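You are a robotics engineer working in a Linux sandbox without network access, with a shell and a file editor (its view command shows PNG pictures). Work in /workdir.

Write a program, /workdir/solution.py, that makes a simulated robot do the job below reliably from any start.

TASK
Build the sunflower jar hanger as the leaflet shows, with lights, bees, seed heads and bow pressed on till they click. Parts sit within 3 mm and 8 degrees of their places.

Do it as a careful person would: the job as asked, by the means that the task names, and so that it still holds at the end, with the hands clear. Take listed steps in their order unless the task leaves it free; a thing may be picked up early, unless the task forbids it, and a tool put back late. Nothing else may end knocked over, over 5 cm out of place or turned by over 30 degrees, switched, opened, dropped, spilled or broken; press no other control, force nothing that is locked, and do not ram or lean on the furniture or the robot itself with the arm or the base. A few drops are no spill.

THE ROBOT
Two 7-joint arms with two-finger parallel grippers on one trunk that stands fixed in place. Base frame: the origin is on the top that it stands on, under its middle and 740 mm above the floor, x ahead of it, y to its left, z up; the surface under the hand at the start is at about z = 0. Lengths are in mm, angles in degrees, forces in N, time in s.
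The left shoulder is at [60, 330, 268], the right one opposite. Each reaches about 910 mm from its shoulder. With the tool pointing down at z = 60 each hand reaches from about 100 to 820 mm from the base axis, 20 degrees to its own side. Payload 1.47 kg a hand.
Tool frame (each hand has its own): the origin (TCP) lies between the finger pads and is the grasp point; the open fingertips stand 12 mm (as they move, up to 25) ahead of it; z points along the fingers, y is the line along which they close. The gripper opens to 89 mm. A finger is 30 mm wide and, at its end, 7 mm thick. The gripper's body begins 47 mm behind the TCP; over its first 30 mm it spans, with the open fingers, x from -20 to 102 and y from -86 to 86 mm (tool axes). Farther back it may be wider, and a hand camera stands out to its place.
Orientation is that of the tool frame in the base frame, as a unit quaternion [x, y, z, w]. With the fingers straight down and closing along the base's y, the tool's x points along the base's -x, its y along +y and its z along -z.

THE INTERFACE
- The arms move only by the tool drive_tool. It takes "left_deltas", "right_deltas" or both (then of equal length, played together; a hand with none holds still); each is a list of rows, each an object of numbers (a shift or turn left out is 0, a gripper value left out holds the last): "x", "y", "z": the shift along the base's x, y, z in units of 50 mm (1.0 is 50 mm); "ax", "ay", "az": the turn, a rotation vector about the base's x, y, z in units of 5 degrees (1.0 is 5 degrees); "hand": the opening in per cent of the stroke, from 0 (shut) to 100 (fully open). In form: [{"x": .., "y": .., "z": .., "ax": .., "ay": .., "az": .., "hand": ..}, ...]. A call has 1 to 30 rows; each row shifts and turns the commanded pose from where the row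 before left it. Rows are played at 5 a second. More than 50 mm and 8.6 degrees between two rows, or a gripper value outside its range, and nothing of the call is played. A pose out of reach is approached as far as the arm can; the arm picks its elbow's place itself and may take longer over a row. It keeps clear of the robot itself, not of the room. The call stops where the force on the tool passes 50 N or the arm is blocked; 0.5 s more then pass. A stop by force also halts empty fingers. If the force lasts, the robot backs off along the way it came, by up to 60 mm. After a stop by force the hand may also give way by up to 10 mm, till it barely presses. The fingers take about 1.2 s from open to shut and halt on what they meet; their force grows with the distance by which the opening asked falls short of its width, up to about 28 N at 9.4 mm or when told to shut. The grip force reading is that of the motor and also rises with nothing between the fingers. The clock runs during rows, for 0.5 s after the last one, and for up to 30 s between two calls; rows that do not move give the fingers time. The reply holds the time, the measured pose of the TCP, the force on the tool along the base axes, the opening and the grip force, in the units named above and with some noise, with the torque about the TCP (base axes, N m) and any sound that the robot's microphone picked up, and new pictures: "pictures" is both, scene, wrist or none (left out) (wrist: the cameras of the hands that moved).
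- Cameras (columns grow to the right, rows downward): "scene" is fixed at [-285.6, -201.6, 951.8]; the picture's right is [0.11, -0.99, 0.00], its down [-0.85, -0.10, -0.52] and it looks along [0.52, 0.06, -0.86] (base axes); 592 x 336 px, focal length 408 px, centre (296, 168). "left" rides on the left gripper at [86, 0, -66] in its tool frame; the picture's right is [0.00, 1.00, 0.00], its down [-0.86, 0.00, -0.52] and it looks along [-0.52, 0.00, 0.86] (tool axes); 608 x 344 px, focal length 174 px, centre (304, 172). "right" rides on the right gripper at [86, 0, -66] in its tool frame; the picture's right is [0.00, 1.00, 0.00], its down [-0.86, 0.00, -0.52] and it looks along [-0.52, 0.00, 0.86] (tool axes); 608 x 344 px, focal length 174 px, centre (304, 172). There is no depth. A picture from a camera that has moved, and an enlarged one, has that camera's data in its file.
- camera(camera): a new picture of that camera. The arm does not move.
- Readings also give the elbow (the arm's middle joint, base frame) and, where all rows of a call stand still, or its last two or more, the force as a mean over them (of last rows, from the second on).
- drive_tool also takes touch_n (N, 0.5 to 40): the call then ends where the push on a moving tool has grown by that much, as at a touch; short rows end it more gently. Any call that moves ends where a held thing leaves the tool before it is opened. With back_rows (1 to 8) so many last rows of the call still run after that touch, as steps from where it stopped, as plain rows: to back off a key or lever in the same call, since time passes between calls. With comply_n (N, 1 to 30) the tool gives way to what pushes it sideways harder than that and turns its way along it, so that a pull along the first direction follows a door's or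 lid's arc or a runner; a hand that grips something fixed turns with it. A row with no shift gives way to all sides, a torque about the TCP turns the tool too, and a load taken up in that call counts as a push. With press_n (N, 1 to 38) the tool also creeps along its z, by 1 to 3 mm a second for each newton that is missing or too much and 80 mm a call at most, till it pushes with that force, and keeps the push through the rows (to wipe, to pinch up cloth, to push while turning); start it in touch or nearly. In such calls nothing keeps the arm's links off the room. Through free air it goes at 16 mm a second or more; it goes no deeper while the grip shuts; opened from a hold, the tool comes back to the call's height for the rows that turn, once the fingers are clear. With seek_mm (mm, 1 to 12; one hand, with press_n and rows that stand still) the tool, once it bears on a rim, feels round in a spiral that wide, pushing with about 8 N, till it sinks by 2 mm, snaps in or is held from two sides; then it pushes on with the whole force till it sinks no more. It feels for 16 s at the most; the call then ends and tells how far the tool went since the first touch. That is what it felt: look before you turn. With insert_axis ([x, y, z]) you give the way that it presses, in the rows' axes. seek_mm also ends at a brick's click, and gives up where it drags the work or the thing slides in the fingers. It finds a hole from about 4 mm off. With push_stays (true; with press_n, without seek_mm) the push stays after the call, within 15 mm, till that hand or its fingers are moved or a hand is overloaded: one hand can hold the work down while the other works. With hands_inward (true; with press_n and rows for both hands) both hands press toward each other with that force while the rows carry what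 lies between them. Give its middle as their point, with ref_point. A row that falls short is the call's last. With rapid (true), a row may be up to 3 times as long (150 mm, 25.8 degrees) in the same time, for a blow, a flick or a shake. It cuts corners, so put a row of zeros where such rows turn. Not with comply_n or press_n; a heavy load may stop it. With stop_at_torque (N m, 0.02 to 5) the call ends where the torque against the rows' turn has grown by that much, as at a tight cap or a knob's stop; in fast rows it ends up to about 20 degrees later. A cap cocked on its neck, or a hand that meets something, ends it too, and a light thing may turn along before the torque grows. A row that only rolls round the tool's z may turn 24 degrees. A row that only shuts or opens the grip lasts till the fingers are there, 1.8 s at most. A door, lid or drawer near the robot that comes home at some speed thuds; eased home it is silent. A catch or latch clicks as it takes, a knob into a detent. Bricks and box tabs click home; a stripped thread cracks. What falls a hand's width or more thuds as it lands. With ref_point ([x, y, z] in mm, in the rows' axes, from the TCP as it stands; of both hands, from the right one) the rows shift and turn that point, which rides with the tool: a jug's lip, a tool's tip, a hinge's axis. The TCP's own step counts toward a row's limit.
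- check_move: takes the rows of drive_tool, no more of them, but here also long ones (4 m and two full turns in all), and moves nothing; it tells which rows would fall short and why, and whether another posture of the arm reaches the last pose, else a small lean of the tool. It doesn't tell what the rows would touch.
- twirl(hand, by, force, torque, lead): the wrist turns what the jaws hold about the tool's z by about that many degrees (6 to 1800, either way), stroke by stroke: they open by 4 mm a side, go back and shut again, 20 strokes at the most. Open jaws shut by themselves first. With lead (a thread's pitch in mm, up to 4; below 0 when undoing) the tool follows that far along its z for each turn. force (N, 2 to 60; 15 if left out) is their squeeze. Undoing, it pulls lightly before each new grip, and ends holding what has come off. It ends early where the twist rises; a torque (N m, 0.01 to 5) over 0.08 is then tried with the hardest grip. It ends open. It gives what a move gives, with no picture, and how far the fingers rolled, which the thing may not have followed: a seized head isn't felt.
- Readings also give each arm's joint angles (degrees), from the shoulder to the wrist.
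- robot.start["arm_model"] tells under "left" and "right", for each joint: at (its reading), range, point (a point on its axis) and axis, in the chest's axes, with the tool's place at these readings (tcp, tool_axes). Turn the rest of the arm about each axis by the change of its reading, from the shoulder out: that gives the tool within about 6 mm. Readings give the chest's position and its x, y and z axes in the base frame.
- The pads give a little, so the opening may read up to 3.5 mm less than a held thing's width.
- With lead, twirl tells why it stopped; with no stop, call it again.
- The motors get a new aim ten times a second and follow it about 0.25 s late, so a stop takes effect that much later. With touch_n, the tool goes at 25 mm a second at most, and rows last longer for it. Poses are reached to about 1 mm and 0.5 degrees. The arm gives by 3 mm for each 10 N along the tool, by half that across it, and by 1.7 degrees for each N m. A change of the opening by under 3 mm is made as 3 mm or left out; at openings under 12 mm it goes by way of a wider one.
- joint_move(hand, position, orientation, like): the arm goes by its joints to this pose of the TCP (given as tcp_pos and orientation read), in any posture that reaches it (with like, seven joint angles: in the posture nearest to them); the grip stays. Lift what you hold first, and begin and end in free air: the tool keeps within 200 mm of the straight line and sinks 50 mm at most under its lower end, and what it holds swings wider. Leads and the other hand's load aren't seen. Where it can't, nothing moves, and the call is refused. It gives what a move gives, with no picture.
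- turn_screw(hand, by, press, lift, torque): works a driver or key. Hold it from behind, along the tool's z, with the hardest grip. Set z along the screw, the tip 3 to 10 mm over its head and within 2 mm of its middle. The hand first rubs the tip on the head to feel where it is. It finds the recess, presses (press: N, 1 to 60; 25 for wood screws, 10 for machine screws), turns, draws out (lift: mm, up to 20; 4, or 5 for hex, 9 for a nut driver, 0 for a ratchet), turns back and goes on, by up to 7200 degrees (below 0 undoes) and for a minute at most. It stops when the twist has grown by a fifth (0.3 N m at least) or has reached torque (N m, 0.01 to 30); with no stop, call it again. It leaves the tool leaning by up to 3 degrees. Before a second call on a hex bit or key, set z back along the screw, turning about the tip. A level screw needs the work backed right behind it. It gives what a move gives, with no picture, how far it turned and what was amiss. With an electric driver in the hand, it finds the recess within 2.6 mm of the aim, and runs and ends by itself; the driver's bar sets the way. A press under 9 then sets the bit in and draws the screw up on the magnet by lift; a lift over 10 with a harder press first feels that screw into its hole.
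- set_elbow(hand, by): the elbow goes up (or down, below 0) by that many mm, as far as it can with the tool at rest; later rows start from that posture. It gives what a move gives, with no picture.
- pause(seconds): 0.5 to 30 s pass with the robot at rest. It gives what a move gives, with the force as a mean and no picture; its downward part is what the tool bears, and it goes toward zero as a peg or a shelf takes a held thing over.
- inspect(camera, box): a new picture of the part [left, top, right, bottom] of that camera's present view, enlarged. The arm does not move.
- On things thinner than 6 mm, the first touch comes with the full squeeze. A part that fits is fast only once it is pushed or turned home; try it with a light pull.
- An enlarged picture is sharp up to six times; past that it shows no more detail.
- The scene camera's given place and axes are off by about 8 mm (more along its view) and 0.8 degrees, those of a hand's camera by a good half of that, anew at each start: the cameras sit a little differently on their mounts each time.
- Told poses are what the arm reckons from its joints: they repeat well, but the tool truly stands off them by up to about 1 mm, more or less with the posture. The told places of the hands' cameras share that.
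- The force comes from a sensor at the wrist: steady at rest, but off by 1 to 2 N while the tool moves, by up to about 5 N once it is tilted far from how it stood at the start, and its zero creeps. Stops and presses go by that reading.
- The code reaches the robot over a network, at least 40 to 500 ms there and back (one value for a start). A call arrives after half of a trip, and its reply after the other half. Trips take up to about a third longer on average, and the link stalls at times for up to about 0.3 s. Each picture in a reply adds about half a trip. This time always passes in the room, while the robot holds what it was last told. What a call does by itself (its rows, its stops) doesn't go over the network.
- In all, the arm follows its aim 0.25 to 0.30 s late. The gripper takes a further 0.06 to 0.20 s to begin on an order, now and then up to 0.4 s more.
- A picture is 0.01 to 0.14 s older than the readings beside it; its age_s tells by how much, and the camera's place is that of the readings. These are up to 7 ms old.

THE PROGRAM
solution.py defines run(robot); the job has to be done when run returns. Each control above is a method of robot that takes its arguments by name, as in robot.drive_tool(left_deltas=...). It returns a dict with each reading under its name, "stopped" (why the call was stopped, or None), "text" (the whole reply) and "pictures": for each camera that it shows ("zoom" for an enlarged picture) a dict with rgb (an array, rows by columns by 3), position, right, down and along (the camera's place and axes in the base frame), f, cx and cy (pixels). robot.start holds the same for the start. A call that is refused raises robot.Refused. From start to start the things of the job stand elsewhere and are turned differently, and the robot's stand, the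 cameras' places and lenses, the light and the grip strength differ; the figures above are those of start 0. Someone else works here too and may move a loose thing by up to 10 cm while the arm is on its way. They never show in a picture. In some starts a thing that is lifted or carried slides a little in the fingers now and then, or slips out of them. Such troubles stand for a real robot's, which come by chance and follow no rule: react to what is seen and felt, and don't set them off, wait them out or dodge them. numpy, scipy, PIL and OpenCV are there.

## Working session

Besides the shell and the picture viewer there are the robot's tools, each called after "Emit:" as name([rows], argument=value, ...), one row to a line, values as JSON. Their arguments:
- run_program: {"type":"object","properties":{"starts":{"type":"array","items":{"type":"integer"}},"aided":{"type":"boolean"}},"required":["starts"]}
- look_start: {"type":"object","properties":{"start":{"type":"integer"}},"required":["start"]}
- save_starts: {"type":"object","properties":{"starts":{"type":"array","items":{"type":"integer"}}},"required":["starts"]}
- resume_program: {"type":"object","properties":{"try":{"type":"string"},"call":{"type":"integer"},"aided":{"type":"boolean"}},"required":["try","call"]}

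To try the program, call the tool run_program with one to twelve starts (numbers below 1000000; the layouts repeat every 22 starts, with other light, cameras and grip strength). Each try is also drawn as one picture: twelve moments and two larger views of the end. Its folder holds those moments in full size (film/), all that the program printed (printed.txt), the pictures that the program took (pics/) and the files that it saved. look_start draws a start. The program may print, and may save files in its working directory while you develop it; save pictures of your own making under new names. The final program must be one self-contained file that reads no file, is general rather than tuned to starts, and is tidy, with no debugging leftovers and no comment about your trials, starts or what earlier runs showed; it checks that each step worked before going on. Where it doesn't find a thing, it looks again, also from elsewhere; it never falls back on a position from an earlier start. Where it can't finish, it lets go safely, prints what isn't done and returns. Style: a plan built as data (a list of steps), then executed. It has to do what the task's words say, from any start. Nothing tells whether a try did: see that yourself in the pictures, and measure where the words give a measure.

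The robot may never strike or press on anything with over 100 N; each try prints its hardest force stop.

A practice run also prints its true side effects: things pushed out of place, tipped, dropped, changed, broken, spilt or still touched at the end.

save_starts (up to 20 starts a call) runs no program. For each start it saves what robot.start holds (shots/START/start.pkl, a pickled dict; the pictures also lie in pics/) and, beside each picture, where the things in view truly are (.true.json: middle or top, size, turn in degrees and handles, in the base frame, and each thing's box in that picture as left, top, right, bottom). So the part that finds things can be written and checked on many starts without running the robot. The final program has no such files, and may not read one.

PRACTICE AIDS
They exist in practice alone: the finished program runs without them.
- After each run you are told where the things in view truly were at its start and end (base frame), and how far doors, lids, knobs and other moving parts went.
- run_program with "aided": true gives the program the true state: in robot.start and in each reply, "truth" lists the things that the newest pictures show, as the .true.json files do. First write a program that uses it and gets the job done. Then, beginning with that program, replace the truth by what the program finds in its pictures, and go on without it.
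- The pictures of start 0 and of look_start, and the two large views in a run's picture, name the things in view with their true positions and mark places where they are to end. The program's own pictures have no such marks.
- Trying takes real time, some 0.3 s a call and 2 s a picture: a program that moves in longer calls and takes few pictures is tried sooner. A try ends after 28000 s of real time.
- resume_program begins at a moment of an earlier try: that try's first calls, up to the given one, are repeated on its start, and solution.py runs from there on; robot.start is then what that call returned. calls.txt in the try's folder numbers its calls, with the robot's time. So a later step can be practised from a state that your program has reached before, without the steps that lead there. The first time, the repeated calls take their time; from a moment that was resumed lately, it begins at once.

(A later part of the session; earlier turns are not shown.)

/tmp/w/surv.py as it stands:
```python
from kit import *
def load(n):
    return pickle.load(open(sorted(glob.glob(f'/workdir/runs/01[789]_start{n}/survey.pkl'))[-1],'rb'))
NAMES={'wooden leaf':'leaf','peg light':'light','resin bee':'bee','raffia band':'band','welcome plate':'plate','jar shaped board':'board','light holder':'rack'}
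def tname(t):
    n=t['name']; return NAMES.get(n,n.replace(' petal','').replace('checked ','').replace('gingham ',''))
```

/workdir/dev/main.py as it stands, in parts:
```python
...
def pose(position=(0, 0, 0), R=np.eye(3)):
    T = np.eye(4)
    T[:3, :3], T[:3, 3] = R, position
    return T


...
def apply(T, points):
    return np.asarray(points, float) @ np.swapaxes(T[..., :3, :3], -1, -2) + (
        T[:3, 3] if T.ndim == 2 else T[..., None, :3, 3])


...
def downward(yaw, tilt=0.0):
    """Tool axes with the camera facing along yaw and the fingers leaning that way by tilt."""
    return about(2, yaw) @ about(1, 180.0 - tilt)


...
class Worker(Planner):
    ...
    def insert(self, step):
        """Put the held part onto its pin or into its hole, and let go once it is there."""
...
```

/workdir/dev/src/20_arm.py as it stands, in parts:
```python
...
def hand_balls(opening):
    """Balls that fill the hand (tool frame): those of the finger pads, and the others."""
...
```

```bash
cd /workdir; cat dev/src/60_body.py dev/src/70_mover.py dev/src/75_scout.py
```

```text
# ---------------------------------------------------------------- driving the robot

class Body:
    """The robot's controls, in poses and mm."""

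    def __init__(self, robot):
        self.robot, self.reading = robot, robot.start
        self.mount_error = {hand: np.eye(4) for hand in HANDS}
        self.calibrated, self.clicked = set(), False

    def call(self, control, **arguments):
        try:
            reply = getattr(self.robot, control)(**arguments)
        except self.robot.Refused as refusal:
            raise Refusal(f"{control} was refused: {refusal}") from None
        if "left_tcp_pos" in reply:
            self.reading = reply
        self.clicked |= any(sound in str(reply.get("heard")) for sound in ("snap", "click"))
        if "left the tool" in (reply.get("stopped") or ""):
            raise Dropped("the part slipped out of the fingers")
        return reply

    def tool(self, hand):
        return pose(self.reading[hand + "_tcp_pos"], Rotation.from_quat(self.reading[hand + "_orientation"]).as_matrix())

    def joints(self, hand):
        return np.array(self.reading[hand + "_joint angles"], float)

    def opening(self, hand):
        return float(self.reading[hand + "_grip_width"])

    def force(self, hand):
        return np.array(self.reading[hand + "_wrist_force"], float)

    def balls(self, hand, q=None):
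        """Balls that fill that arm and its hand, as it stands or in the posture q."""
        frames, places, tools = chain(hand, self.joints(hand) if q is None else q)
        pads, rest = hand_balls(self.opening(hand))
        small = np.vstack([rest, pads[::5]])
        return np.vstack([np.c_[link_balls(frames, places)[0], ARM_BALLS[:, 4]],
                          np.c_[apply(tools[0], small[:, :3]), small[:, 3]]])

    def shift(self, hand, change, step=25.0, opening=None, rest=0, **options):
        """Move by a shift and a rotation vector in rows of that step; returns why it stopped, or None."""
        change = np.r_[change, np.zeros(6 - len(change))]
        count = int(np.clip(np.ceil(max(norm(change[:3]) / step, norm(change[3:]) / 6)), 1, 30 - rest))
        row = dict(zip(("x", "y", "z", "ax", "ay", "az"), (change / count / np.repeat([50, 5], 3)).tolist()))
        if opening is not None:
            row["hand"] = float(np.clip(100 * opening / STROKE, 0, 100))
        return self.call("drive_tool", **{hand + "_deltas": [row] * count + [{}] * rest}, **options)["stopped"]

    def move(self, hand, goal, **options):
        return self.shift(hand, difference(self.tool(hand), goal), **options)

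    def grip(self, hand, opening):
        self.shift(hand, [], opening=opening)
        return self.opening(hand)

    def swing(self, hand, q, splits=3):
        """Go by the joints to that posture, in shorter legs or at last by rows; returns why it stopped, or None."""
        T = chain(hand, q)[2][0]
        with suppress(Refusal):
            return self.call("joint_move", hand=hand, position=T[:3, 3].tolist(), like=q.tolist(),
                             orientation=Rotation.from_matrix(T[:3, :3]).as_quat().tolist())["stopped"]
        if splits:
            return self.swing(hand, (self.joints(hand) + q) / 2, splits - 1) or self.swing(hand, q, splits - 1)
        return self.move(hand, T, step=15) or ("it fell short" if np.abs(self.joints(hand) - q).max() > 10 else None)

    def picture(self, data, hand):
        """Wrap a whole picture, with the camera's calibration applied and the robot marked in it."""
        axes = np.column_stack([data["right"], data["down"], data["along"]])
        camera = pose(data["position"], Rotation.from_matrix(axes).as_matrix())
        p = Picture(data["rgb"], camera, data["f"], np.array([data["cx"], data["cy"]]) - 0.5)
        if hand in HANDS:
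            p.hand, p.tool, p.opening = hand, self.tool(hand), self.opening(hand)
            p.camera = camera @ self.mount_error[hand]
            p.hide_fingers(1.0 if hand in self.calibrated else 7.0)
        for arm in HANDS:
            balls = self.balls(arm)
            p.hide_balls(balls[:12 if arm == hand else None] * [1, 1, 1, 0.85])
        p.hide_balls(FIXED_BALLS * [1, 1, 1, 0.8])
        colours = p.rgb[::2, ::2][p.hidden[::2, ::2] == 0]
        grey = colours[greyish(colours / np.array([153.0, 146.0, 152.0]), 0.13)]
        p.white = np.median(grey, 0) if len(grey) > 500 else np.array([153.0, 146.0, 152.0])
        return p

    def look(self, hand):
        """A new picture, taken once the arm has come to rest."""
        self.call("pause", seconds=0.5)
        return self.picture(self.call("camera", camera=hand)["pictures"][hand], hand)

    def enlarge(self, whole, points=None, margin=0.0, zoom=6.0, tiles=1):
        """The part of the present view round the points, pieced together from enlarged pictures."""
        size = np.array(whole.hidden.shape[::-1])
        low, high = np.zeros(2), size
        if points is not None:
            pixels, spread = whole.project(points), margin * whole.scale(points)[:, None]
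            ahead = pixels[:, 0] > -1e4
            if not ahead.any():
                return whole
            low = np.clip((pixels - spread)[ahead].min(0), 0, size - 8)
            high = np.clip((pixels + spread)[ahead].max(0), low + 8, size)
        zoom = min(zoom, tiles / ((high - low) / size).max())
        if zoom < 1.3:
            return whole
        tile = np.ceil(size / zoom - 1e-6).astype(int)
        count = np.minimum(np.ceil((high - low) / tile - 1e-6), tiles).astype(int)
        span = np.minimum(count * tile, size)
        corner = np.clip(np.round((low + high - span) / 2), 0, size - span).astype(int)
        k = (size / tile).min()
        part = np.s_[corner[1]:corner[1] + span[1], corner[0]:corner[0] + span[0]]
        rgb, hidden = (cv2.resize(a[part], None, fx=k, fy=k) for a in (whole.rgb, whole.hidden))
        result = replace(whole, rgb=rgb.copy(), hidden=hidden, f=whole.f * k, centre=(whole.centre - corner + 0.5) * k - 0.5)
        for index in np.ndindex(*count):
            start = corner + np.minimum(index * tile, span - tile)
            if whole.hidden[start[1]:start[1] + tile[1], start[0]:start[0] + tile[0]].mean() > 0.95:
                continue
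            data = self.call("inspect", camera=whole.hand, box=np.r_[start, start + tile].tolist())["pictures"]["zoom"]
            factor = result.f / data["f"]
            warp = np.c_[factor * np.eye(2), result.centre - factor * (np.array([data["cx"], data["cy"]]) - 0.5)]
            piece = cv2.warpAffine(data["rgb"], warp, rgb.shape[1::-1], flags=cv2.INTER_CUBIC, borderMode=cv2.BORDER_REPLICATE)
            inside = cv2.warpAffine(np.ones_like(data["rgb"][..., 0]), warp, rgb.shape[1::-1], flags=cv2.INTER_NEAREST)
            gain = np.array(cv2.mean(rgb, inside)[:3]) / np.maximum(cv2.mean(piece, inside)[:3], 1)
            cv2.copyTo(cv2.transform(piece, np.diag(gain)), inside, result.rgb)
        return result
class Mover(Body):
    """Takes the hands from place to place without touching anything."""

    def __init__(self, robot):
        super().__init__(robot)
        self.leaflet, self.parked, self.ease = None, set(), 0.0
        self.refused = {hand: [] for hand in HANDS}

    def obstacles(self, without):
        return np.zeros((0, 3))

    def load(self, hand):
        return None

    def space(self, hand):
        """The room for that arm as things are now."""
        return Space(hand, self.leaflet, self.balls(OTHER[hand]), self.obstacles(()), self.opening(hand),
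                     self.load(hand), self.refused[hand])

    def space_for(self, hand, opening, without=()):
        """The room for that arm with that opening, once the other one has made way."""
        shoulder = np.array([[*SHOULDER[OTHER[hand]], 70]])
        return Space(hand, self.leaflet, shoulder, self.obstacles(without), opening, None, self.refused[hand], self.ease)

    def go(self, hand, q):
        """Move the arm to that posture by a free way."""
        way = self.space(hand).route(self.joints(hand), q)
        try:
            if way is None:
                raise Trouble(f"there is no free way for the {hand} arm")
            self.parked.discard(hand)
            for a, b in zip(way, way[1:]):
                for leg in short_legs(hand, a, b):
                    stopped = self.swing(hand, leg)
                    if stopped:
                        raise Trouble(f"the {hand} arm was stopped on its way: {stopped}")
        except Dropped:
            raise
        except Trouble:
            self.refused[hand].append(q)
            raise

    def travel(self, hand, q, opening=None):
        """Get the other arm out of the way, set the fingers and go to that posture."""
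        self.park(OTHER[hand], np.vstack([self.balls(hand, q) - [0, 0, down, 0] for down in (0, HOVER)]))
        if opening is not None and abs(self.opening(hand) - opening) > 2:
            self.grip(hand, opening)
        self.go(hand, q)

    def rise(self, hand):
        """Lift a hand that stands low straight up, clear of the work."""
        height = self.space(hand).height(self.tool(hand))
        if height < HOVER - 5:
            self.shift(hand, [0, 0, HOVER + 5 - height], step=15)

    def park(self, hand, needed=FIXED_BALLS[-1:]):
        """Fold the arm up over its own base, facing away from the other one and clear of the balls that it needs."""
        def hindrance(q):
            balls = self.balls(hand, q)
            return max(50 - gap_between(balls[:, :3], balls[:, 3], needed[:, :3], needed[:, 3]), 0)

        if hand in self.parked and hindrance(None) < 10:
            return
        side, roll = (1 if hand == "left" else -1), self.joints(hand)[6] * SENSE[hand][6]
        options = np.array([[side * out, lean, 0, 75, 0, 105 - lean, np.clip(roll + turn, -150, 150)]
                            for out in range(0, 151, 15) for lean in (-25, -5, 15) for turn in (0, 60, -60, 120, -120)])
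        cost = np.abs(side * options[:, 0] - 75) / 15 + np.abs(options[:, 6] - roll) / 60 + options[:, 1] / 20
        options = options * SENSE[hand]
        cost += sum(4 * (np.abs(options - q).max(1) < 10) for q in self.refused[hand]) + np.array(list(map(hindrance, options)))
        self.go(hand, options[np.argmin(cost + np.maximum(15 - self.space(hand).gap(options), 0))])
        self.parked.add(hand)

    def view(self, hand, point, distance, slopes=(0, 15, 30), yaws=AROUND):
        """Aim the hand's camera at the point, as steeply as can be; returns whether that was possible."""
        options = [(yaw, slope) for slope in slopes for yaw in yaws]
        tools = []
        for yaw, slope in options:
            R = downward(yaw, slope - 31.1)
            tools.append(pose(point - R @ (CAMERA_MOUNT[:3, 3] + distance * CAMERA_MOUNT[:3, 2]), R))
        costs, q = self.space_for(hand, STROKE).reach(tools, self.joints(hand), rise=0)
        costs += np.abs(np.array(options)[:, 1]) / 30
        if np.isinf(costs.min()):
            return False
        self.travel(hand, q[np.argmin(costs)])
        if self.opening(hand) < STROKE - 5:
            self.grip(hand, STROKE)
        return True
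class Scout(Mover):
    """Knows where things are, and looks for them."""

    def __init__(self, robot):
        super().__init__(robot)
        self.board, self.things, self.clutter = None, [], np.zeros((0, 3))
        self.done, self.views = [], []
        self.cells = self.doubt = self.seen = None

    @property
    def fitted(self):
        return [Thing(step.kind, self.board.pose @ step.seat) for step in self.done]

    def obstacles(self, without):
        """Points on all but these things; the board and whatever bears them count as a little lower than they are."""
        clouds = [self.clutter + [0, 0, 6]]
        for thing in [self.board, *self.fitted, *self.things] if self.board else []:
            if thing not in without:
                bears = thing is self.board or any(thing.bears(other) for other in without)
                clouds.append(thing.cloud - 3 * bears * UP)
        return np.vstack(clouds)

    def get_bearings(self):
        """Find the leaflet and the board, turning the hands if need be, and calibrate both cameras."""
        pictures = [self.picture(data, name) for name, data in self.robot.start["pictures"].items()]
        for turn in (40, -80, None):
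            self.leaflet = find_leaflet(pictures)
            poses, share = max((rough_boards(p) for p in pictures), key=lambda found: found[1])
            if self.leaflet is not None and share > 0.15:
                break
            if turn is None:
                raise Trouble("the leaflet and the board can't be found")
            for hand in HANDS:
                self.shift(hand, [0, 0, 30, 0, 0, turn], touch_n=10)
                pictures.append(self.look(hand))
        self.board = Thing(BOARD, poses[0])
        views = [view for hand in sorted(HANDS, key=lambda hand: -norm(SHOULDER[hand] - self.board.middle))
                 for view in self.calibrate(hand)]
        self.leaflet = find_leaflet(views, self.leaflet)
        self.lay_out_cells()

    def calibrate(self, hand):
        """Find how the camera sits on its mount, from views of the board from several sides; returns these."""
        wholes, views, yaws = [], [], list(range(0, 360, 20))
        for along, slopes in ((0, (25, 10, 40)), (100, (10, 25)), (-100, (35, 20)), (0, (5, 20))) * 2:
            aim = apply(self.board.pose, [along, 0, BOARD_TOP])
            try:
                if len(views) == 4 or not (self.view(hand, aim, 240, slopes, yaws or AROUND)
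                                           or self.view(hand, aim, 280, (10, 30, 45))):
                    continue
            except Trouble:
                continue
            wholes.append(self.look(hand))
            if not views:
                self.find_board(wholes[0])
            views.append(self.enlarge(wholes[-1], self.board.points, 8, 4, 2))
            yaws = [yaw for yaw in yaws if abs(wrap(yaw - yaw_of(self.tool(hand)) - 180)) > 55]
        start = self.board.pose

        def place(x, picture):
            return picture.camera @ inverse(twist(x[:6])) @ inverse(picture.camera) @ start @ flat(*x[6:])

        x, found = fit(views, BOARD.shape, place, [5, 5, 5, 0.6, 0.6, 0.6, 20, 20, 0.02, 5], (12, 6, 3, 1.5, 0.7, 0.7))
        if found < 0.6 * BOARD.clear:
            raise Trouble(f"the {hand} camera can't be calibrated on the board")
        self.mount_error[hand], self.board.pose = twist(x[:6]), start @ flat(*x[6:])
        self.calibrated.add(hand)
        return [replace(whole, camera=whole.camera @ self.mount_error[hand]) for whole in wholes]

    def find_board(self, whole):
        """Look for the board all over the picture."""
        guesses = [refine([whole], Thing(BOARD, T), [10, 10, 5, 1, 1, 4], (12, 6, 3, 1.5))
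                   for T in [*rough_boards(whole)[0], self.board.pose]]
        self.board.pose = levelled(max(guesses, key=lambda guess: guess[1])[0].pose)

    def sight_board(self, whole, near, covered=()):
        """Measure the board anew, most closely round a point."""
        whole = replace(whole, hidden=whole.hidden.copy())
        for thing in [*self.fitted, *covered]:
            whole.hide(thing.points)
        pictures = [whole, self.enlarge(whole, near[None], 70, 3)]
        for reaches in ((3, 1.5, 0.7), (6, 3, 1.5, 0.7)):
            board, quality = refine(pictures, Thing(BOARD, levelled(self.board.pose)), [3, 3, 1, 0.1, 0.1, 1], reaches)
            if quality > FAIR:
                self.board.pose = board.pose
                return
            self.find_board(whole)
        raise Trouble("the board can't be made out")

    def on_table(self, points):
        """Whether the points lie over the table, and not behind the leaflet."""
        x, y, _ = np.moveaxis(apply(inverse(self.leaflet), points), -1, 0)
        behind = (x > -3) & (np.abs(y) < LEAFLET_SIZE[0] / 2 + 5)
        return (x > TABLE[0][0] + 10) & (x < TABLE[0][1] - 10) & (np.abs(y) < TABLE[1][1] - 10) & ~behind

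    def lay_out_cells(self):
        """Points all over the table, and how likely each is to hold something unknown that the hands can reach."""
        (x0, x1), (y0, y1) = TABLE
        self.cells = apply(self.leaflet, level(np.mgrid[x0:x1 + 30:30, y0:y1 + 30:30].reshape(2, -1).T, 0))
        reach = np.min([norm(self.cells[:, :2] - SHOULDER[hand][:2]) for hand in HANDS], 0)
        taken = (norm(self.cells[:, None] - FIXED_BALLS[:, :3]) < FIXED_BALLS[:, 3] + 10).any(1)
        self.doubt = (self.on_table(self.cells) & ~taken) * np.clip((900 - reach) / 150, 0, 1)
        self.seen = np.zeros(len(self.cells), bool)

    def take_stock(self, whole, middle, radius, tiles=1, slant=2.0, covered=()):
        """Bring what is known up to date, within that radius of the middle."""
        def of_interest(points):
            rays = points - whole.camera[:3, 3]
            return (self.on_table(points) & (norm(rays[..., :2]) < -slant * rays[..., 2])
                    & (norm(points[..., :2] - middle[:2]) < radius))

        whole = replace(whole, hidden=whole.hidden.copy())
        half, length = LEAFLET_SIZE[0] / 2 + 4, LEAFLET_SIZE[1] + 4
        whole.hide(apply(self.leaflet, on_leaflet(np.array([-half, half, half, -half]), np.array([0, 0, length, length]))))
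        for thing in covered:
            whole.hide(apply(thing.pose, box(thing.kind.shape.points.min(0), thing.kind.shape.points.max(0), 2)))
        area = level(np.mgrid[-radius:radius:25j, -radius:radius:25j].reshape(2, -1).T + middle[:2], 6)
        area = area[of_interest(area) & whole.shows(whole.project(area))]
        if not len(area):
            return
        picture = self.enlarge(whole, area, radius / 12, 4, tiles)
        top = Map(picture, area[:, :2].min(0) - radius / 12, area[:, :2].max(0) + radius / 12, 1.0, of_interest)
        kept = [thing for thing in self.things if top.sees(thing.cloud).mean() < 0.7]
        found, unknown = top.things([self.board, *self.fitted, *kept], [thing for thing in self.things if thing not in kept])
        whole.hide_balls(FIXED_BALLS + [0, 0, 0, 12])
        unknown = unknown[whole.shows(whole.project(unknown))]
        self.things = kept + found
        self.clutter = np.vstack([self.clutter[~top.sees(self.clutter)], unknown])
        for thing in self.things:
            self.clutter = self.clutter[cKDTree(thing.cloud[:, :2]).query(self.clutter[:, :2])[0] > 8]
        seen = top.sees(self.cells + [0, 0, 6])
        whole_cell = np.all([top.sees(self.cells + [x, y, 6]) for x in (-20, 20) for y in (-20, 20)], 0)
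        self.seen |= seen
        self.doubt *= np.where(whole_cell, 0.04, np.where(seen, 0.4, 1.0))
        if len(unknown):
            self.suspect(unknown[::10], 25, 0.5)

    def suspect(self, points, spread, doubt):
        """Note that something unknown may lie round these points."""
        distance = cKDTree(np.reshape(points, (-1, 3))[:, :2]).query(self.cells[:, :2])[0]
        self.doubt = np.maximum(self.doubt, doubt * np.exp(-(distance / spread) ** 2) * (self.doubt > 0))

    def survey(self, target=None):
        """Look at the target, or where something unknown is likeliest, from another side than before."""
        if target is None:
            want = self.doubt / (1 + (norm(self.cells - self.board.middle) / 500) ** 2)
            target = self.cells[np.argmax(np.exp(-(norm(self.cells[:, None] - self.cells) / 170) ** 2) @ want * want ** 0.3)]
        self.doubt *= 1 - 0.6 * np.exp(-(norm(self.cells - target) / 60) ** 2)
        before = [yaw for place, yaw in self.views if norm(place - target) < 130][-3:]
        yaws = [yaw for yaw in AROUND if all(abs(wrap(yaw - other)) > 40 for other in before)]
        for height, some in ((370, yaws), (260, yaws), (370, AROUND)):
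            for hand in sorted(HANDS, key=lambda hand: abs(norm(SHOULDER[hand] - target) - 450) + 150 * (hand in self.parked)):
                if self.view(hand, target, height, (0, 15, 30, 45), some):
                    self.views.append((target, yaw_of(self.tool(hand)) + 180))
                    return self.take_stock(self.look(hand), target, 1.2 * height, 4, 1.25)
```

```bash
cd /workdir; cat dev/src/30_space.py; sed -n '1,125p' dev/src/40_picture.py
```

```text
# ---------------------------------------------------------------- free space and paths

LEAFLET_SIZE, LEAFLET_LEAN = (428.0, 306.0), 30.0
# The work place as seen from the middle of the leaflet's foot (x into the leaflet, y to its left).
TABLE = ((-590.0, 205.0), (-650.0, 650.0))
WALLS = np.array([[-1.0, 0.0, 205.0], [0.0, 1.0, 765.0]])
HOVER = 60.0
RANDOM = np.random.default_rng(0)


def gap_between(a, radii_a, b, radii_b):
    """Least gap between two sets of balls, for each row of a."""
    squared = (a ** 2).sum(-1)[..., None] + (b ** 2).sum(-1)[..., None, :] - 2 * a @ np.swapaxes(b, -1, -2)
    return (np.sqrt(np.maximum(squared, 0)) - radii_a[:, None] - radii_b).min((-1, -2))


class Space:
    """The room left for one arm, with a given opening and load, among the given things."""

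    def __init__(self, hand, leaflet, other_balls, things, opening, load=None, refused=(), ease=0.0):
        self.hand, self.to_room, self.refused = hand, inverse(leaflet), refused
        self.ease = ease  # share of the margins that may be used up
        self.pads, self.rest = hand_balls(opening)
        self.load = np.zeros((0, 4)) if load is None else load
        self.robot = np.vstack([FIXED_BALLS, other_balls + [0, 0, 0, 18]])
        self.tree = cKDTree(things if len(things) else [[0, 0, -1e4]])

    def from_room(self, centres, radii):
        x, y, z = np.moveaxis(apply(self.to_room, centres), -1, 0)
        sin, cos = np.sin(np.radians(LEAFLET_LEAN)), np.cos(np.radians(LEAFLET_LEAN))
        front, along = z * sin - x * cos, x * sin + z * cos
        beyond = np.maximum(along - LEAFLET_SIZE[1], 0)
        profile = np.where(beyond > 0, np.hypot(front, beyond), front)
        profile = np.where(front < 0, np.maximum(z - LEAFLET_SIZE[1] * cos, 0), profile)
        gap = np.hypot(profile, np.maximum(np.abs(y) - LEAFLET_SIZE[0] / 2, 0))
        for a, b, c in WALLS:
            gap = np.minimum(gap, a * x + b * y + c)
        return (gap - radii).min(-1)

    def from_things(self, centres, radii):
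        gap = np.full(centres.shape[:-1], 100.0)
        low = centres[..., 2] - radii < 80
        gap[low] = self.tree.query(centres[low], distance_upper_bound=90)[0]
        return np.minimum((gap - radii).min(-1), 25)

    def hand_gap(self, tools):
        """Spare room round the hand at these tool poses; below 0 it is too tight."""
        small = np.vstack([self.pads, self.load])
        pads, rest = apply(tools, small[:, :3]), apply(tools, self.rest[:, :3])
        radii = self.rest[:, 3]
        return np.min([
            np.where((pads[..., 2] - small[:, 3])[:, :len(self.pads)].min(-1) > 0.5, 100, -1),
            self.from_room(pads, small[:, 3]) - 6 + 2 * self.ease,
            self.from_things(pads, small[:, 3]) - 1.5 + self.ease,
            gap_between(pads, small[:, 3], self.robot[:, :3], self.robot[:, 3]) - 4 + 6 * self.ease,
            self.from_room(rest, radii) - 8 + 4 * self.ease,
            self.from_things(rest, radii) - 4 + 2.5 * self.ease,
            (rest[..., 2] - radii).min(-1) - 6 + 3 * self.ease,
            gap_between(rest, radii, self.robot[:, :3], self.robot[:, 3]) - 6 + 11 * self.ease], 0)

    def arm_gap(self, q):
        """Spare room round the arm's links in these postures."""
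        frames, places, tools = chain(self.hand, q)
        links, radii = link_balls(frames, places), ARM_BALLS[:, 4]
        hand = np.vstack([self.rest, self.load, self.pads[::5]])
        front = np.concatenate([links[:, WRIST_BALLS], apply(tools, hand[:, :3])], 1)
        front_radii = np.concatenate([radii[WRIST_BALLS], hand[:, 3]])
        return np.min([
            self.from_room(links, radii) - 20, (links[..., 2] - radii).min(-1) - 25,
            self.from_things(links[:, WRIST_BALLS], radii[WRIST_BALLS]) - 4 - 7 * self.ease,
            gap_between(links[:, 5:], radii[5:], self.robot[:, :3], self.robot[:, 3]) - 10,
            gap_between(front, front_radii, links[:, SHOULDER_BALLS], radii[SHOULDER_BALLS]) - 6,
            gap_between(apply(tools, self.rest[-5:, :3]), self.rest[-5:, 3], links[:, 6:14], radii[6:14]) - 4], 0) + 10 * self.ease

    def gap(self, q):
        """Spare room in these postures, for an arm on its way over the table."""
        tools = chain(self.hand, q)[2]
        return np.min([self.arm_gap(q), self.hand_gap(tools), self.height(tools) - 25], 0)

    def height(self, tools):
        """How high the hand and its load stand over the table."""
        balls = np.vstack([self.pads, self.rest, self.load])
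        return (apply(tools, balls[:, :3])[..., 2] - balls[:, 3]).min(-1)

    def reach(self, tools, near=None, rise=HOVER, slant=0.0):
        """For each tool pose: the cost of getting there from above, and the posture to begin in."""
        _, first, copies = np.unique(np.round(tools, 1).reshape(-1, 16) + 0.0, return_index=True, return_inverse=True, axis=0)
        tools, copies = np.reshape(tools, (-1, 4, 4))[first], copies.reshape(np.shape(tools)[:-2])
        costs, best = np.full(len(tools), np.inf), np.zeros((len(tools), 7))
        room = np.full(len(tools), np.inf)
        for height in np.linspace(0, rise, 6 if rise else 1):
            open_ = room > 0
            room[open_] = np.minimum(room[open_], self.hand_gap(raised(tools[open_], height, slant)))
        open_ = np.flatnonzero(room > 0)
        q, index = postures(self.hand, tools[open_], 7 - 3 * self.ease)
        if not len(q):
            return costs[copies], best[copies]
        index = open_[index]
        cost = awkwardness(q) + np.maximum(5 - room[index], 0) / 4
        if near is not None:
            cost += np.abs(q - near).max(1) / 250 + np.abs(q - near).mean(1) / 100
        for refused in self.refused:
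            distance, angle = apart(chain(self.hand, refused)[2], tools[index])
            cost += 3 * np.exp(-(np.abs(q - refused).max(1) / 30) ** 2) + 3 * np.exp(-(distance / 90) ** 2 - (angle / 12) ** 2)
        order = np.lexsort((cost, index))
        q, index, cost = q[order], index[order], cost[order]
        rank = np.arange(len(q)) - np.searchsorted(index, index)
        for low, high in ((0, 2), (2, 10), (10, 50)):
            k = np.flatnonzero((rank >= low) & (rank < high) & np.isinf(costs[index]))
            gap = self.arm_gap(q[k]) if len(k) else np.zeros(0)
            k, gap = k[gap > 0], gap[gap > 0]
            if not len(k):
                continue
            goal = raised(tools[index[k]], rise, slant)
            above = follow(self.hand, q[k], goal, 2)
            gap = np.minimum(gap, self.arm_gap(above))
            good = (gap > 0) & (slack(above) > 5 - 2 * self.ease) & (apart(chain(self.hand, above)[2], goal)[0] < 1)
            for i, total, start in zip(index[k][good], (cost[k] + np.maximum(15 - gap, 0) / 15)[good], above[good]):
                if total < costs[i]:
                    costs[i], best[i] = total, start
        return costs[copies], best[copies]

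    def route(self, start, goal):
        """Postures that lead from start to goal by straight moves of the joints, or None."""
        ends = np.array([start, goal])
        need = np.minimum(self.gap(ends), 10) - 1.5
        if need[1] < -16:
            return None

        def free(a, b):
            q = np.linspace(a, b, int(np.abs(b - a).max() / 2.5) + 3)
            close = np.abs(q[:, None] - ends).max(-1) < 12
            return np.all(self.gap(q) > np.where(close, need, max(need.min(), 4)).min(-1))

        if free(start, goal):
            return [start, goal]
        tools = chain(self.hand, ends)[2]
        lifted = [follow(self.hand, ends, raised(tools, by)) for by in (40, 100, 200)]
        folded = [ends * [1, 0, 0, 0, 0, 0, 1] + [0, q2, 0, q4, 0, 180 - q2 - q4, 0]
                  for q2, q4 in ((-30, 120), (-10, 80), (0, 45))]
        mixed = [np.where(np.arange(7) == 6, pair[::-1], pair) for pair in lifted[1:] + folded]
        share = RANDOM.random((80, 1))
        scattered = share * lifted[1][0] + (1 - share) * lifted[1][1] + RANDOM.normal(0, 22, (80, 7))
        nodes = np.vstack(lifted + folded + mixed + [scattered])
        nodes = nodes[slack(nodes) > 3]
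        nodes = np.vstack([ends, nodes[self.gap(nodes) > 2]])
        length = np.abs(nodes[:, None] - nodes) @ [1, 1.5, 1, 1, 0.5, 0.5, 0.3] + 25
        queue, done = [(0.0, 0.0, [0])], set()
        while queue:
            _, so_far, way = heapq.heappop(queue)
            here = way[-1]
            if here in done or (len(way) > 1 and not free(nodes[way[-2]], nodes[here])):
                continue
            if here == 1:
                return list(nodes[way])
            done.add(here)
            for k in set(range(len(nodes))) - done:
                heapq.heappush(queue, (so_far + length[here, k] + length[k, 1] * (k != 1),
                                       so_far + length[here, k], way + [k]))
        return None


def short_legs(hand, a, b):
    """Cut a straight move of the joints into legs on which the tool runs nearly straight."""
    p = chain(hand, np.linspace(a, b, 15))[2][:, :3, 3]
    bulge = norm(p - np.linspace(p[0], p[-1], 15)).max()
    if bulge < 110 and p[:, 2].min() > min(p[0, 2], p[-1, 2]) - 25 and np.abs(b - a).max() < 170:
        return [b]
    return short_legs(hand, a, (a + b) / 2) + short_legs(hand, (a + b) / 2, b)
# ---------------------------------------------------------------- pictures

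@dataclass
class Picture:
    """A picture with its camera's pose (x right, y down, z along the view)."""
    rgb: np.ndarray
    camera: np.ndarray
    f: float
    centre: np.ndarray
    hand: str = None
    tool: np.ndarray = None
    opening: float = STROKE
    white: np.ndarray = None
    hidden: np.ndarray = None
    gloom: float = 1.0  # share of the usual light that may be left in the shadows

    def __post_init__(self):
        if self.hidden is None:
            self.hidden = np.zeros(self.rgb.shape[:2], np.uint8)

    @cached_property
    def colours(self):
        """The colours as shares of the table's."""
        return blur(self.rgb, 0.7) / np.float32(self.white)

    def crop(self, points, margin, finest):
        """The part round the points, with no more than finest pixels per mm; None if it shows none of them."""
        pixels = self.project(points)
        ahead = pixels[:, 0] > -1e4
        if not ahead.any():
            return None
        scale = np.median(self.scale(points[ahead]))
        low = np.maximum(pixels[ahead].min(0) - margin * scale - 8, 0).astype(int)
        high = np.minimum(pixels[ahead].max(0) + margin * scale + 8, self.hidden.shape[::-1]).astype(int)
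        k = min(finest / scale, 1.0)
        if (high - low).min() * k < 12:
            return None
        rgb, hidden = (cv2.resize(a[low[1]:high[1], low[0]:high[0]], None, fx=k, fy=k, interpolation=how)
                       for a, how in ((self.rgb, cv2.INTER_AREA), (self.hidden, cv2.INTER_NEAREST)))
        return replace(self, rgb=rgb, hidden=hidden, f=self.f * k, centre=(self.centre - low + 0.5) * k - 0.5)

    def from_above(self, low, high, z=6.0, step=1.0):
        """The same view as a map of the level z between two corners, with step mm to the pixel."""
        eye, size = self.camera[:3, 3], np.int32((np.asarray(high) - low) / step)
        top = replace(self, camera=pose(eye, about(0, 180.0)), f=(eye[2] - z) / step,
                      centre=np.array([eye[0] - low[0], high[1] - eye[1]]) / step)
        source = self.crop(top.at_height(box((0, 0, 0), (*size, 0))[:, :2], z), 1e4, 2 / step) or self
        warp = source.matrix() @ inverse(top.matrix())
        top.rgb, top.hidden = (cv2.warpPerspective(a, warp, size, flags=how | cv2.WARP_INVERSE_MAP, borderValue=1)
                               for a, how in ((source.rgb, cv2.INTER_LINEAR), (source.hidden, cv2.INTER_NEAREST)))
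        return top

    def matrix(self):
        """Turns a direction in the base's axes into a pixel."""
        return np.array([[self.f, 0, self.centre[0]], [0, self.f, self.centre[1]], [0, 0, 1]]) @ self.camera[:3, :3].T

    def project(self, points):
        p = apply(inverse(self.camera), points)
        pixels = self.f * p[..., :2] / np.maximum(p[..., 2:], 1e-3) + self.centre
        return np.where(p[..., 2:] > 5, pixels, -1e4)

    def rays(self, pixels):
        d = (np.asarray(pixels, float) - self.centre) / self.f
        return np.concatenate([d, np.ones(d.shape[:-1] + (1,))], -1) @ self.camera[:3, :3].T

    def at_height(self, pixels, z):
        d, eye = self.rays(pixels), self.camera[:3, 3]
        return eye + d * (z - eye[2]) / np.minimum(d[..., 2:], -1e-3)

    def scale(self, points):
        """Pixels per mm at these points."""
        return self.f / np.maximum(apply(inverse(self.camera), points)[..., 2], 10.0)

    def shows(self, pixels, border=2):
        """Whether the pixels lie in the picture and aren't hidden by the robot."""
        h, w = self.hidden.shape
        u, v = pixels[..., 0], pixels[..., 1]
        inside = (u > border) & (u < w - 1 - border) & (v > border) & (v < h - 1 - border)
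        return inside & (self.hidden[np.clip(v, 0, h - 1).astype(int), np.clip(u, 0, w - 1).astype(int)] == 0)

    def hide(self, points):
        """Mark the outline of a convex body as hiding what lies behind it."""
        p = apply(inverse(self.camera), points)
        if p[:, 2].max() > 20:
            pixels = self.f * p[:, :2] / np.maximum(p[:, 2:], 8.0) + self.centre
            cv2.fillConvexPoly(self.hidden, cv2.convexHull(np.clip(pixels, -2e4, 2e4).astype(np.int32)), 1)

    def hide_fingers(self, margin):
        tip, y = fingertip(self.opening), self.opening / 2
        for s in (-1, 1):
            for x, y0, y1, z0, z1 in ((15, y, y + 7, tip - 40, tip), (9, y, y + 12, tip - 45, tip - 14),
                                      (16, y + 2, y + 20, tip - 56, tip - 38), (17, y + 8, y + 42, -80, tip - 50)):
                self.hide(apply(self.tool, box((-x, min(s * y0, s * y1), z0), (x, max(s * y0, s * y1), z1), margin)))
        self.hide(apply(self.tool, box((-20, -45, -75), (20, 45, -47), margin)))

    def hide_balls(self, balls):
        for ball in balls:
            self.hide(ball[:3] + ball[3] * SPHERE)


def box(low, high, margin=0.0):
    return np.array([[x, y, z] for x in (low[0] - margin, high[0] + margin)
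                     for y in (low[1] - margin, high[1] + margin) for z in (low[2] - margin, high[2] + margin)], float)


SPHERE = unit(np.array([[x, y, z] for x in (-1, 0, 1) for y in (-1, 0, 1) for z in (-1, 0, 1) if x or y or z], float))


def sample(image, pixels):
    """The image's values at these pixels, whatever the shape of their array."""
    grid = np.float32(pixels).reshape(-1, 2)
    padded = np.resize(grid, (len(grid) // 1024 + 1, 1024, 2))
    values = cv2.remap(image, padded, None, cv2.INTER_LINEAR, borderMode=cv2.BORDER_REPLICATE)
    return values.reshape((-1,) + image.shape[2:])[:len(grid)].reshape(pixels.shape[:-1] + image.shape[2:])


def blur(image, sigma):
    return cv2.GaussianBlur(np.float32(image), (0, 0), max(sigma, 0.1))


def smooth(image, sigma):
    """A wide blur, done at a quarter of the size."""
    small = cv2.resize(np.float32(image), None, fx=0.25, fy=0.25, interpolation=cv2.INTER_AREA)
    return cv2.resize(blur(small, sigma / 4), image.shape[1::-1])
```

```bash
cd /workdir
sed -n '1,60p' dev/src/20_arm.py; cat dev/ed.py; cat > /tmp/a.py <<'E'
import sys; sys.path.insert(0,'/workdir/dev')
from dbg import *
for w in (20,40,60):
  pads,rest=hand_balls(w); print('w',w)
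  for t in (-90,-85,-80,-75,-70,-65,-60,30,35,40,45,50,55,60):
    T=pose(R=downward(0,t)); p=(apply(T,pads[:,:3])[:,2]-pads[:,3]).min(); r=(apply(T,rest[:,:3])[:,2]-rest[:,3]).min()
    print('  %d:%.0f'%(t,r-p),end='')
  print()
E
python3 /tmp/a.py
```

```text
# ---------------------------------------------------------------- the robot's build

HANDS = ("left", "right")
OTHER = {"left": "right", "right": "left"}
SHOULDER = {"left": np.array([60.0, 330.0, 268.0]), "right": np.array([60.0, -330.0, 268.0])}
SENSE = {"left": np.array([-1, 1, -1, 1, -1, 1, -1]), "right": np.ones(7)}
AXES = (2, 1, 2, 1, 2, 1, 2)
LINKS = np.array([[0, 0, 0], [0, 0, 0], [52.5, 0, 293], [-77.5, 0, 342.5], [0, 0, 0], [-76, 0, 247], [0, 0, 0]])
LIMITS = np.array([[-175, 175], [-116, 118], [-175, 175], [30, 181], [-175, 175], [-95, 178], [-175, 175]])
TOOL_AXES = about(2, 180.0)
CAMERA_MOUNT = pose((86, 0, -66), about(1, -31.1) @ about(2, 90.0))
STROKE = 88.9

# Balls that fill the links: joint that carries it, centre from that joint, radius.
ARM_BALLS = np.array([
    [0, 0, 55, 0, 62], [0, 0, -55, 0, 62], [1, 0, 50, 90, 58], [1, 0, -50, 90, 58], [1, 0, 0, 170, 56],
    [2, 25, 0, 235, 60], [3, 0, 50, 0, 66], [3, 0, -50, 0, 66], [3, -60, 45, 60, 66], [3, -60, -45, 60, 66],
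    [3, -77, 0, 130, 52], [3, -77, 0, 195, 50], [4, 0, 40, -80, 48], [4, 0, -40, -80, 48],
    [4, 0, 45, 0, 50], [4, 0, -45, 0, 50], [5, -76, 0, -10, 52], [5, -76, 0, 50, 48]])
SHOULDER_BALLS, WRIST_BALLS = slice(0, 5), slice(12, 18)
FIXED_BALLS = np.array(
    [[60 + x, y, z, r] for y in (-330, 330) for x, z, r in
     [(-2, 3, 75), (20, 58, 73), (8, 100, 68), (8, 140, 66), (0, 190, 66), (-80, 30, 40)]]
    + [[0, 0, z, 58] for z in (10, 50)] + [[x, 0, 103, 34] for x in (-85, -45, 0, 42)]
    + [[-9 - 152 * k, 0, 113 + 600 * k, 34] for k in np.linspace(0, 1, 15)] + [[-130, 0, 860, 110]])


def hand_balls(opening):
    """Balls that fill the hand (tool frame): those of the finger pads, and the others."""
    tip, y = fingertip(opening), opening / 2
    pads = [[x, s * (y + 3.5), tip - z, 3.8] for s in (-1, 1) for x in (-11.5, -4, 4, 11.5) for z in (3.8, 11)]
    pads += [[x, s * (y + 5.5), tip - z, 6.5] for s in (-1, 1) for x in (-9, 0, 9) for z in (20, 32)]
    rest = [[0, s * dy, z, r] for s in (-1, 1) for dy, z, r in [
        (y + 12, tip - 46, 15), (y + 23, tip - 62, 17), (y + 38, tip - 73, 15), (30, -72, 28), (y / 2 + 30, -85, 22), (16, -105, 36)]]
    rest += [[-42, side, z, 17] for side in (-7, 7) for z in (-91, -107)] + [[0, 44, -163, 11]]
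    rest += [[0, 0, -135, 46], [0, 0, -165, 42], [90, 0, -82, 25], [66, 0, -100, 10], [48, 0, -113, 10]]
    return np.array(pads), np.array(rest, float)


def chain(hand, q):
    """Axes and places of the seven joints, and the tool's pose, for rows of joint angles."""
    q = np.atleast_2d(q) * SENSE[hand]
    R, p = np.eye(3), np.tile(SHOULDER[hand], (len(q), 1))
    frames, places = [], []
    for i in range(7):
        R = R @ about(AXES[i], q[:, i])
        frames.append(R)
        places.append(p)
        p = p + R @ LINKS[i]
    T = np.tile(np.eye(4), (len(q), 1, 1))
    T[:, :3, :3], T[:, :3, 3] = R @ TOOL_AXES, p
    return np.stack(frames, 1), np.stack(places, 1), T


def link_balls(frames, places):
    joint = ARM_BALLS[:, 0]
    return places[:, joint] + np.einsum("nkij,kj->nki", frames[:, joint], ARM_BALLS[:, 1:4])


def follow(hand, q, goal, steps=4):
def sub(f,a,b,n=1):
    import glob
    f=glob.glob('/workdir/dev/src/'+f+'*')[0]
    s=open(f).read(); assert s.count(a)>=1,(f,a); assert n==0 or s.count(a)==1,('many',f,a); open(f,'w').write(s.replace(a,b))
def setm(f,name,text):
    "replace a method or function by name"
    import glob,re
    f=glob.glob('/workdir/dev/src/'+f+'*')[0]; L=open(f).read().split('\n')
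    i=[k for k,l in enumerate(L) if re.match(r'\s*def '+name+r'\(',l)]; assert len(i)==1,(name,i); i=i[0]; ind=len(L[i])-len(L[i].lstrip()); j=i+1
    while j<len(L) and (not L[j].strip() or len(L[j])-len(L[j].lstrip())>ind): j+=1
    while not L[j-1].strip(): j-=1
    L[i:j]=text.strip('\n').split('\n') if text else []; open(f,'w').write('\n'.join(L))
w 20
  -90:-43  -85:-34  -80:-24  -75:-14  -70:-3  -65:7  -60:17  30:29  35:18  40:8  45:-4  50:-15  55:-26  60:-37
w 40
  -90:-43  -85:-34  -80:-24  -75:-14  -70:-4  -65:6  -60:16  30:28  35:17  40:7  45:-4  50:-16  55:-27  60:-38
w 60
  -90:-43  -85:-34  -80:-24  -75:-15  -70:-5  -65:5  -60:14  30:25  35:15  40:4  45:-7  50:-18  55:-29  60:-40
```

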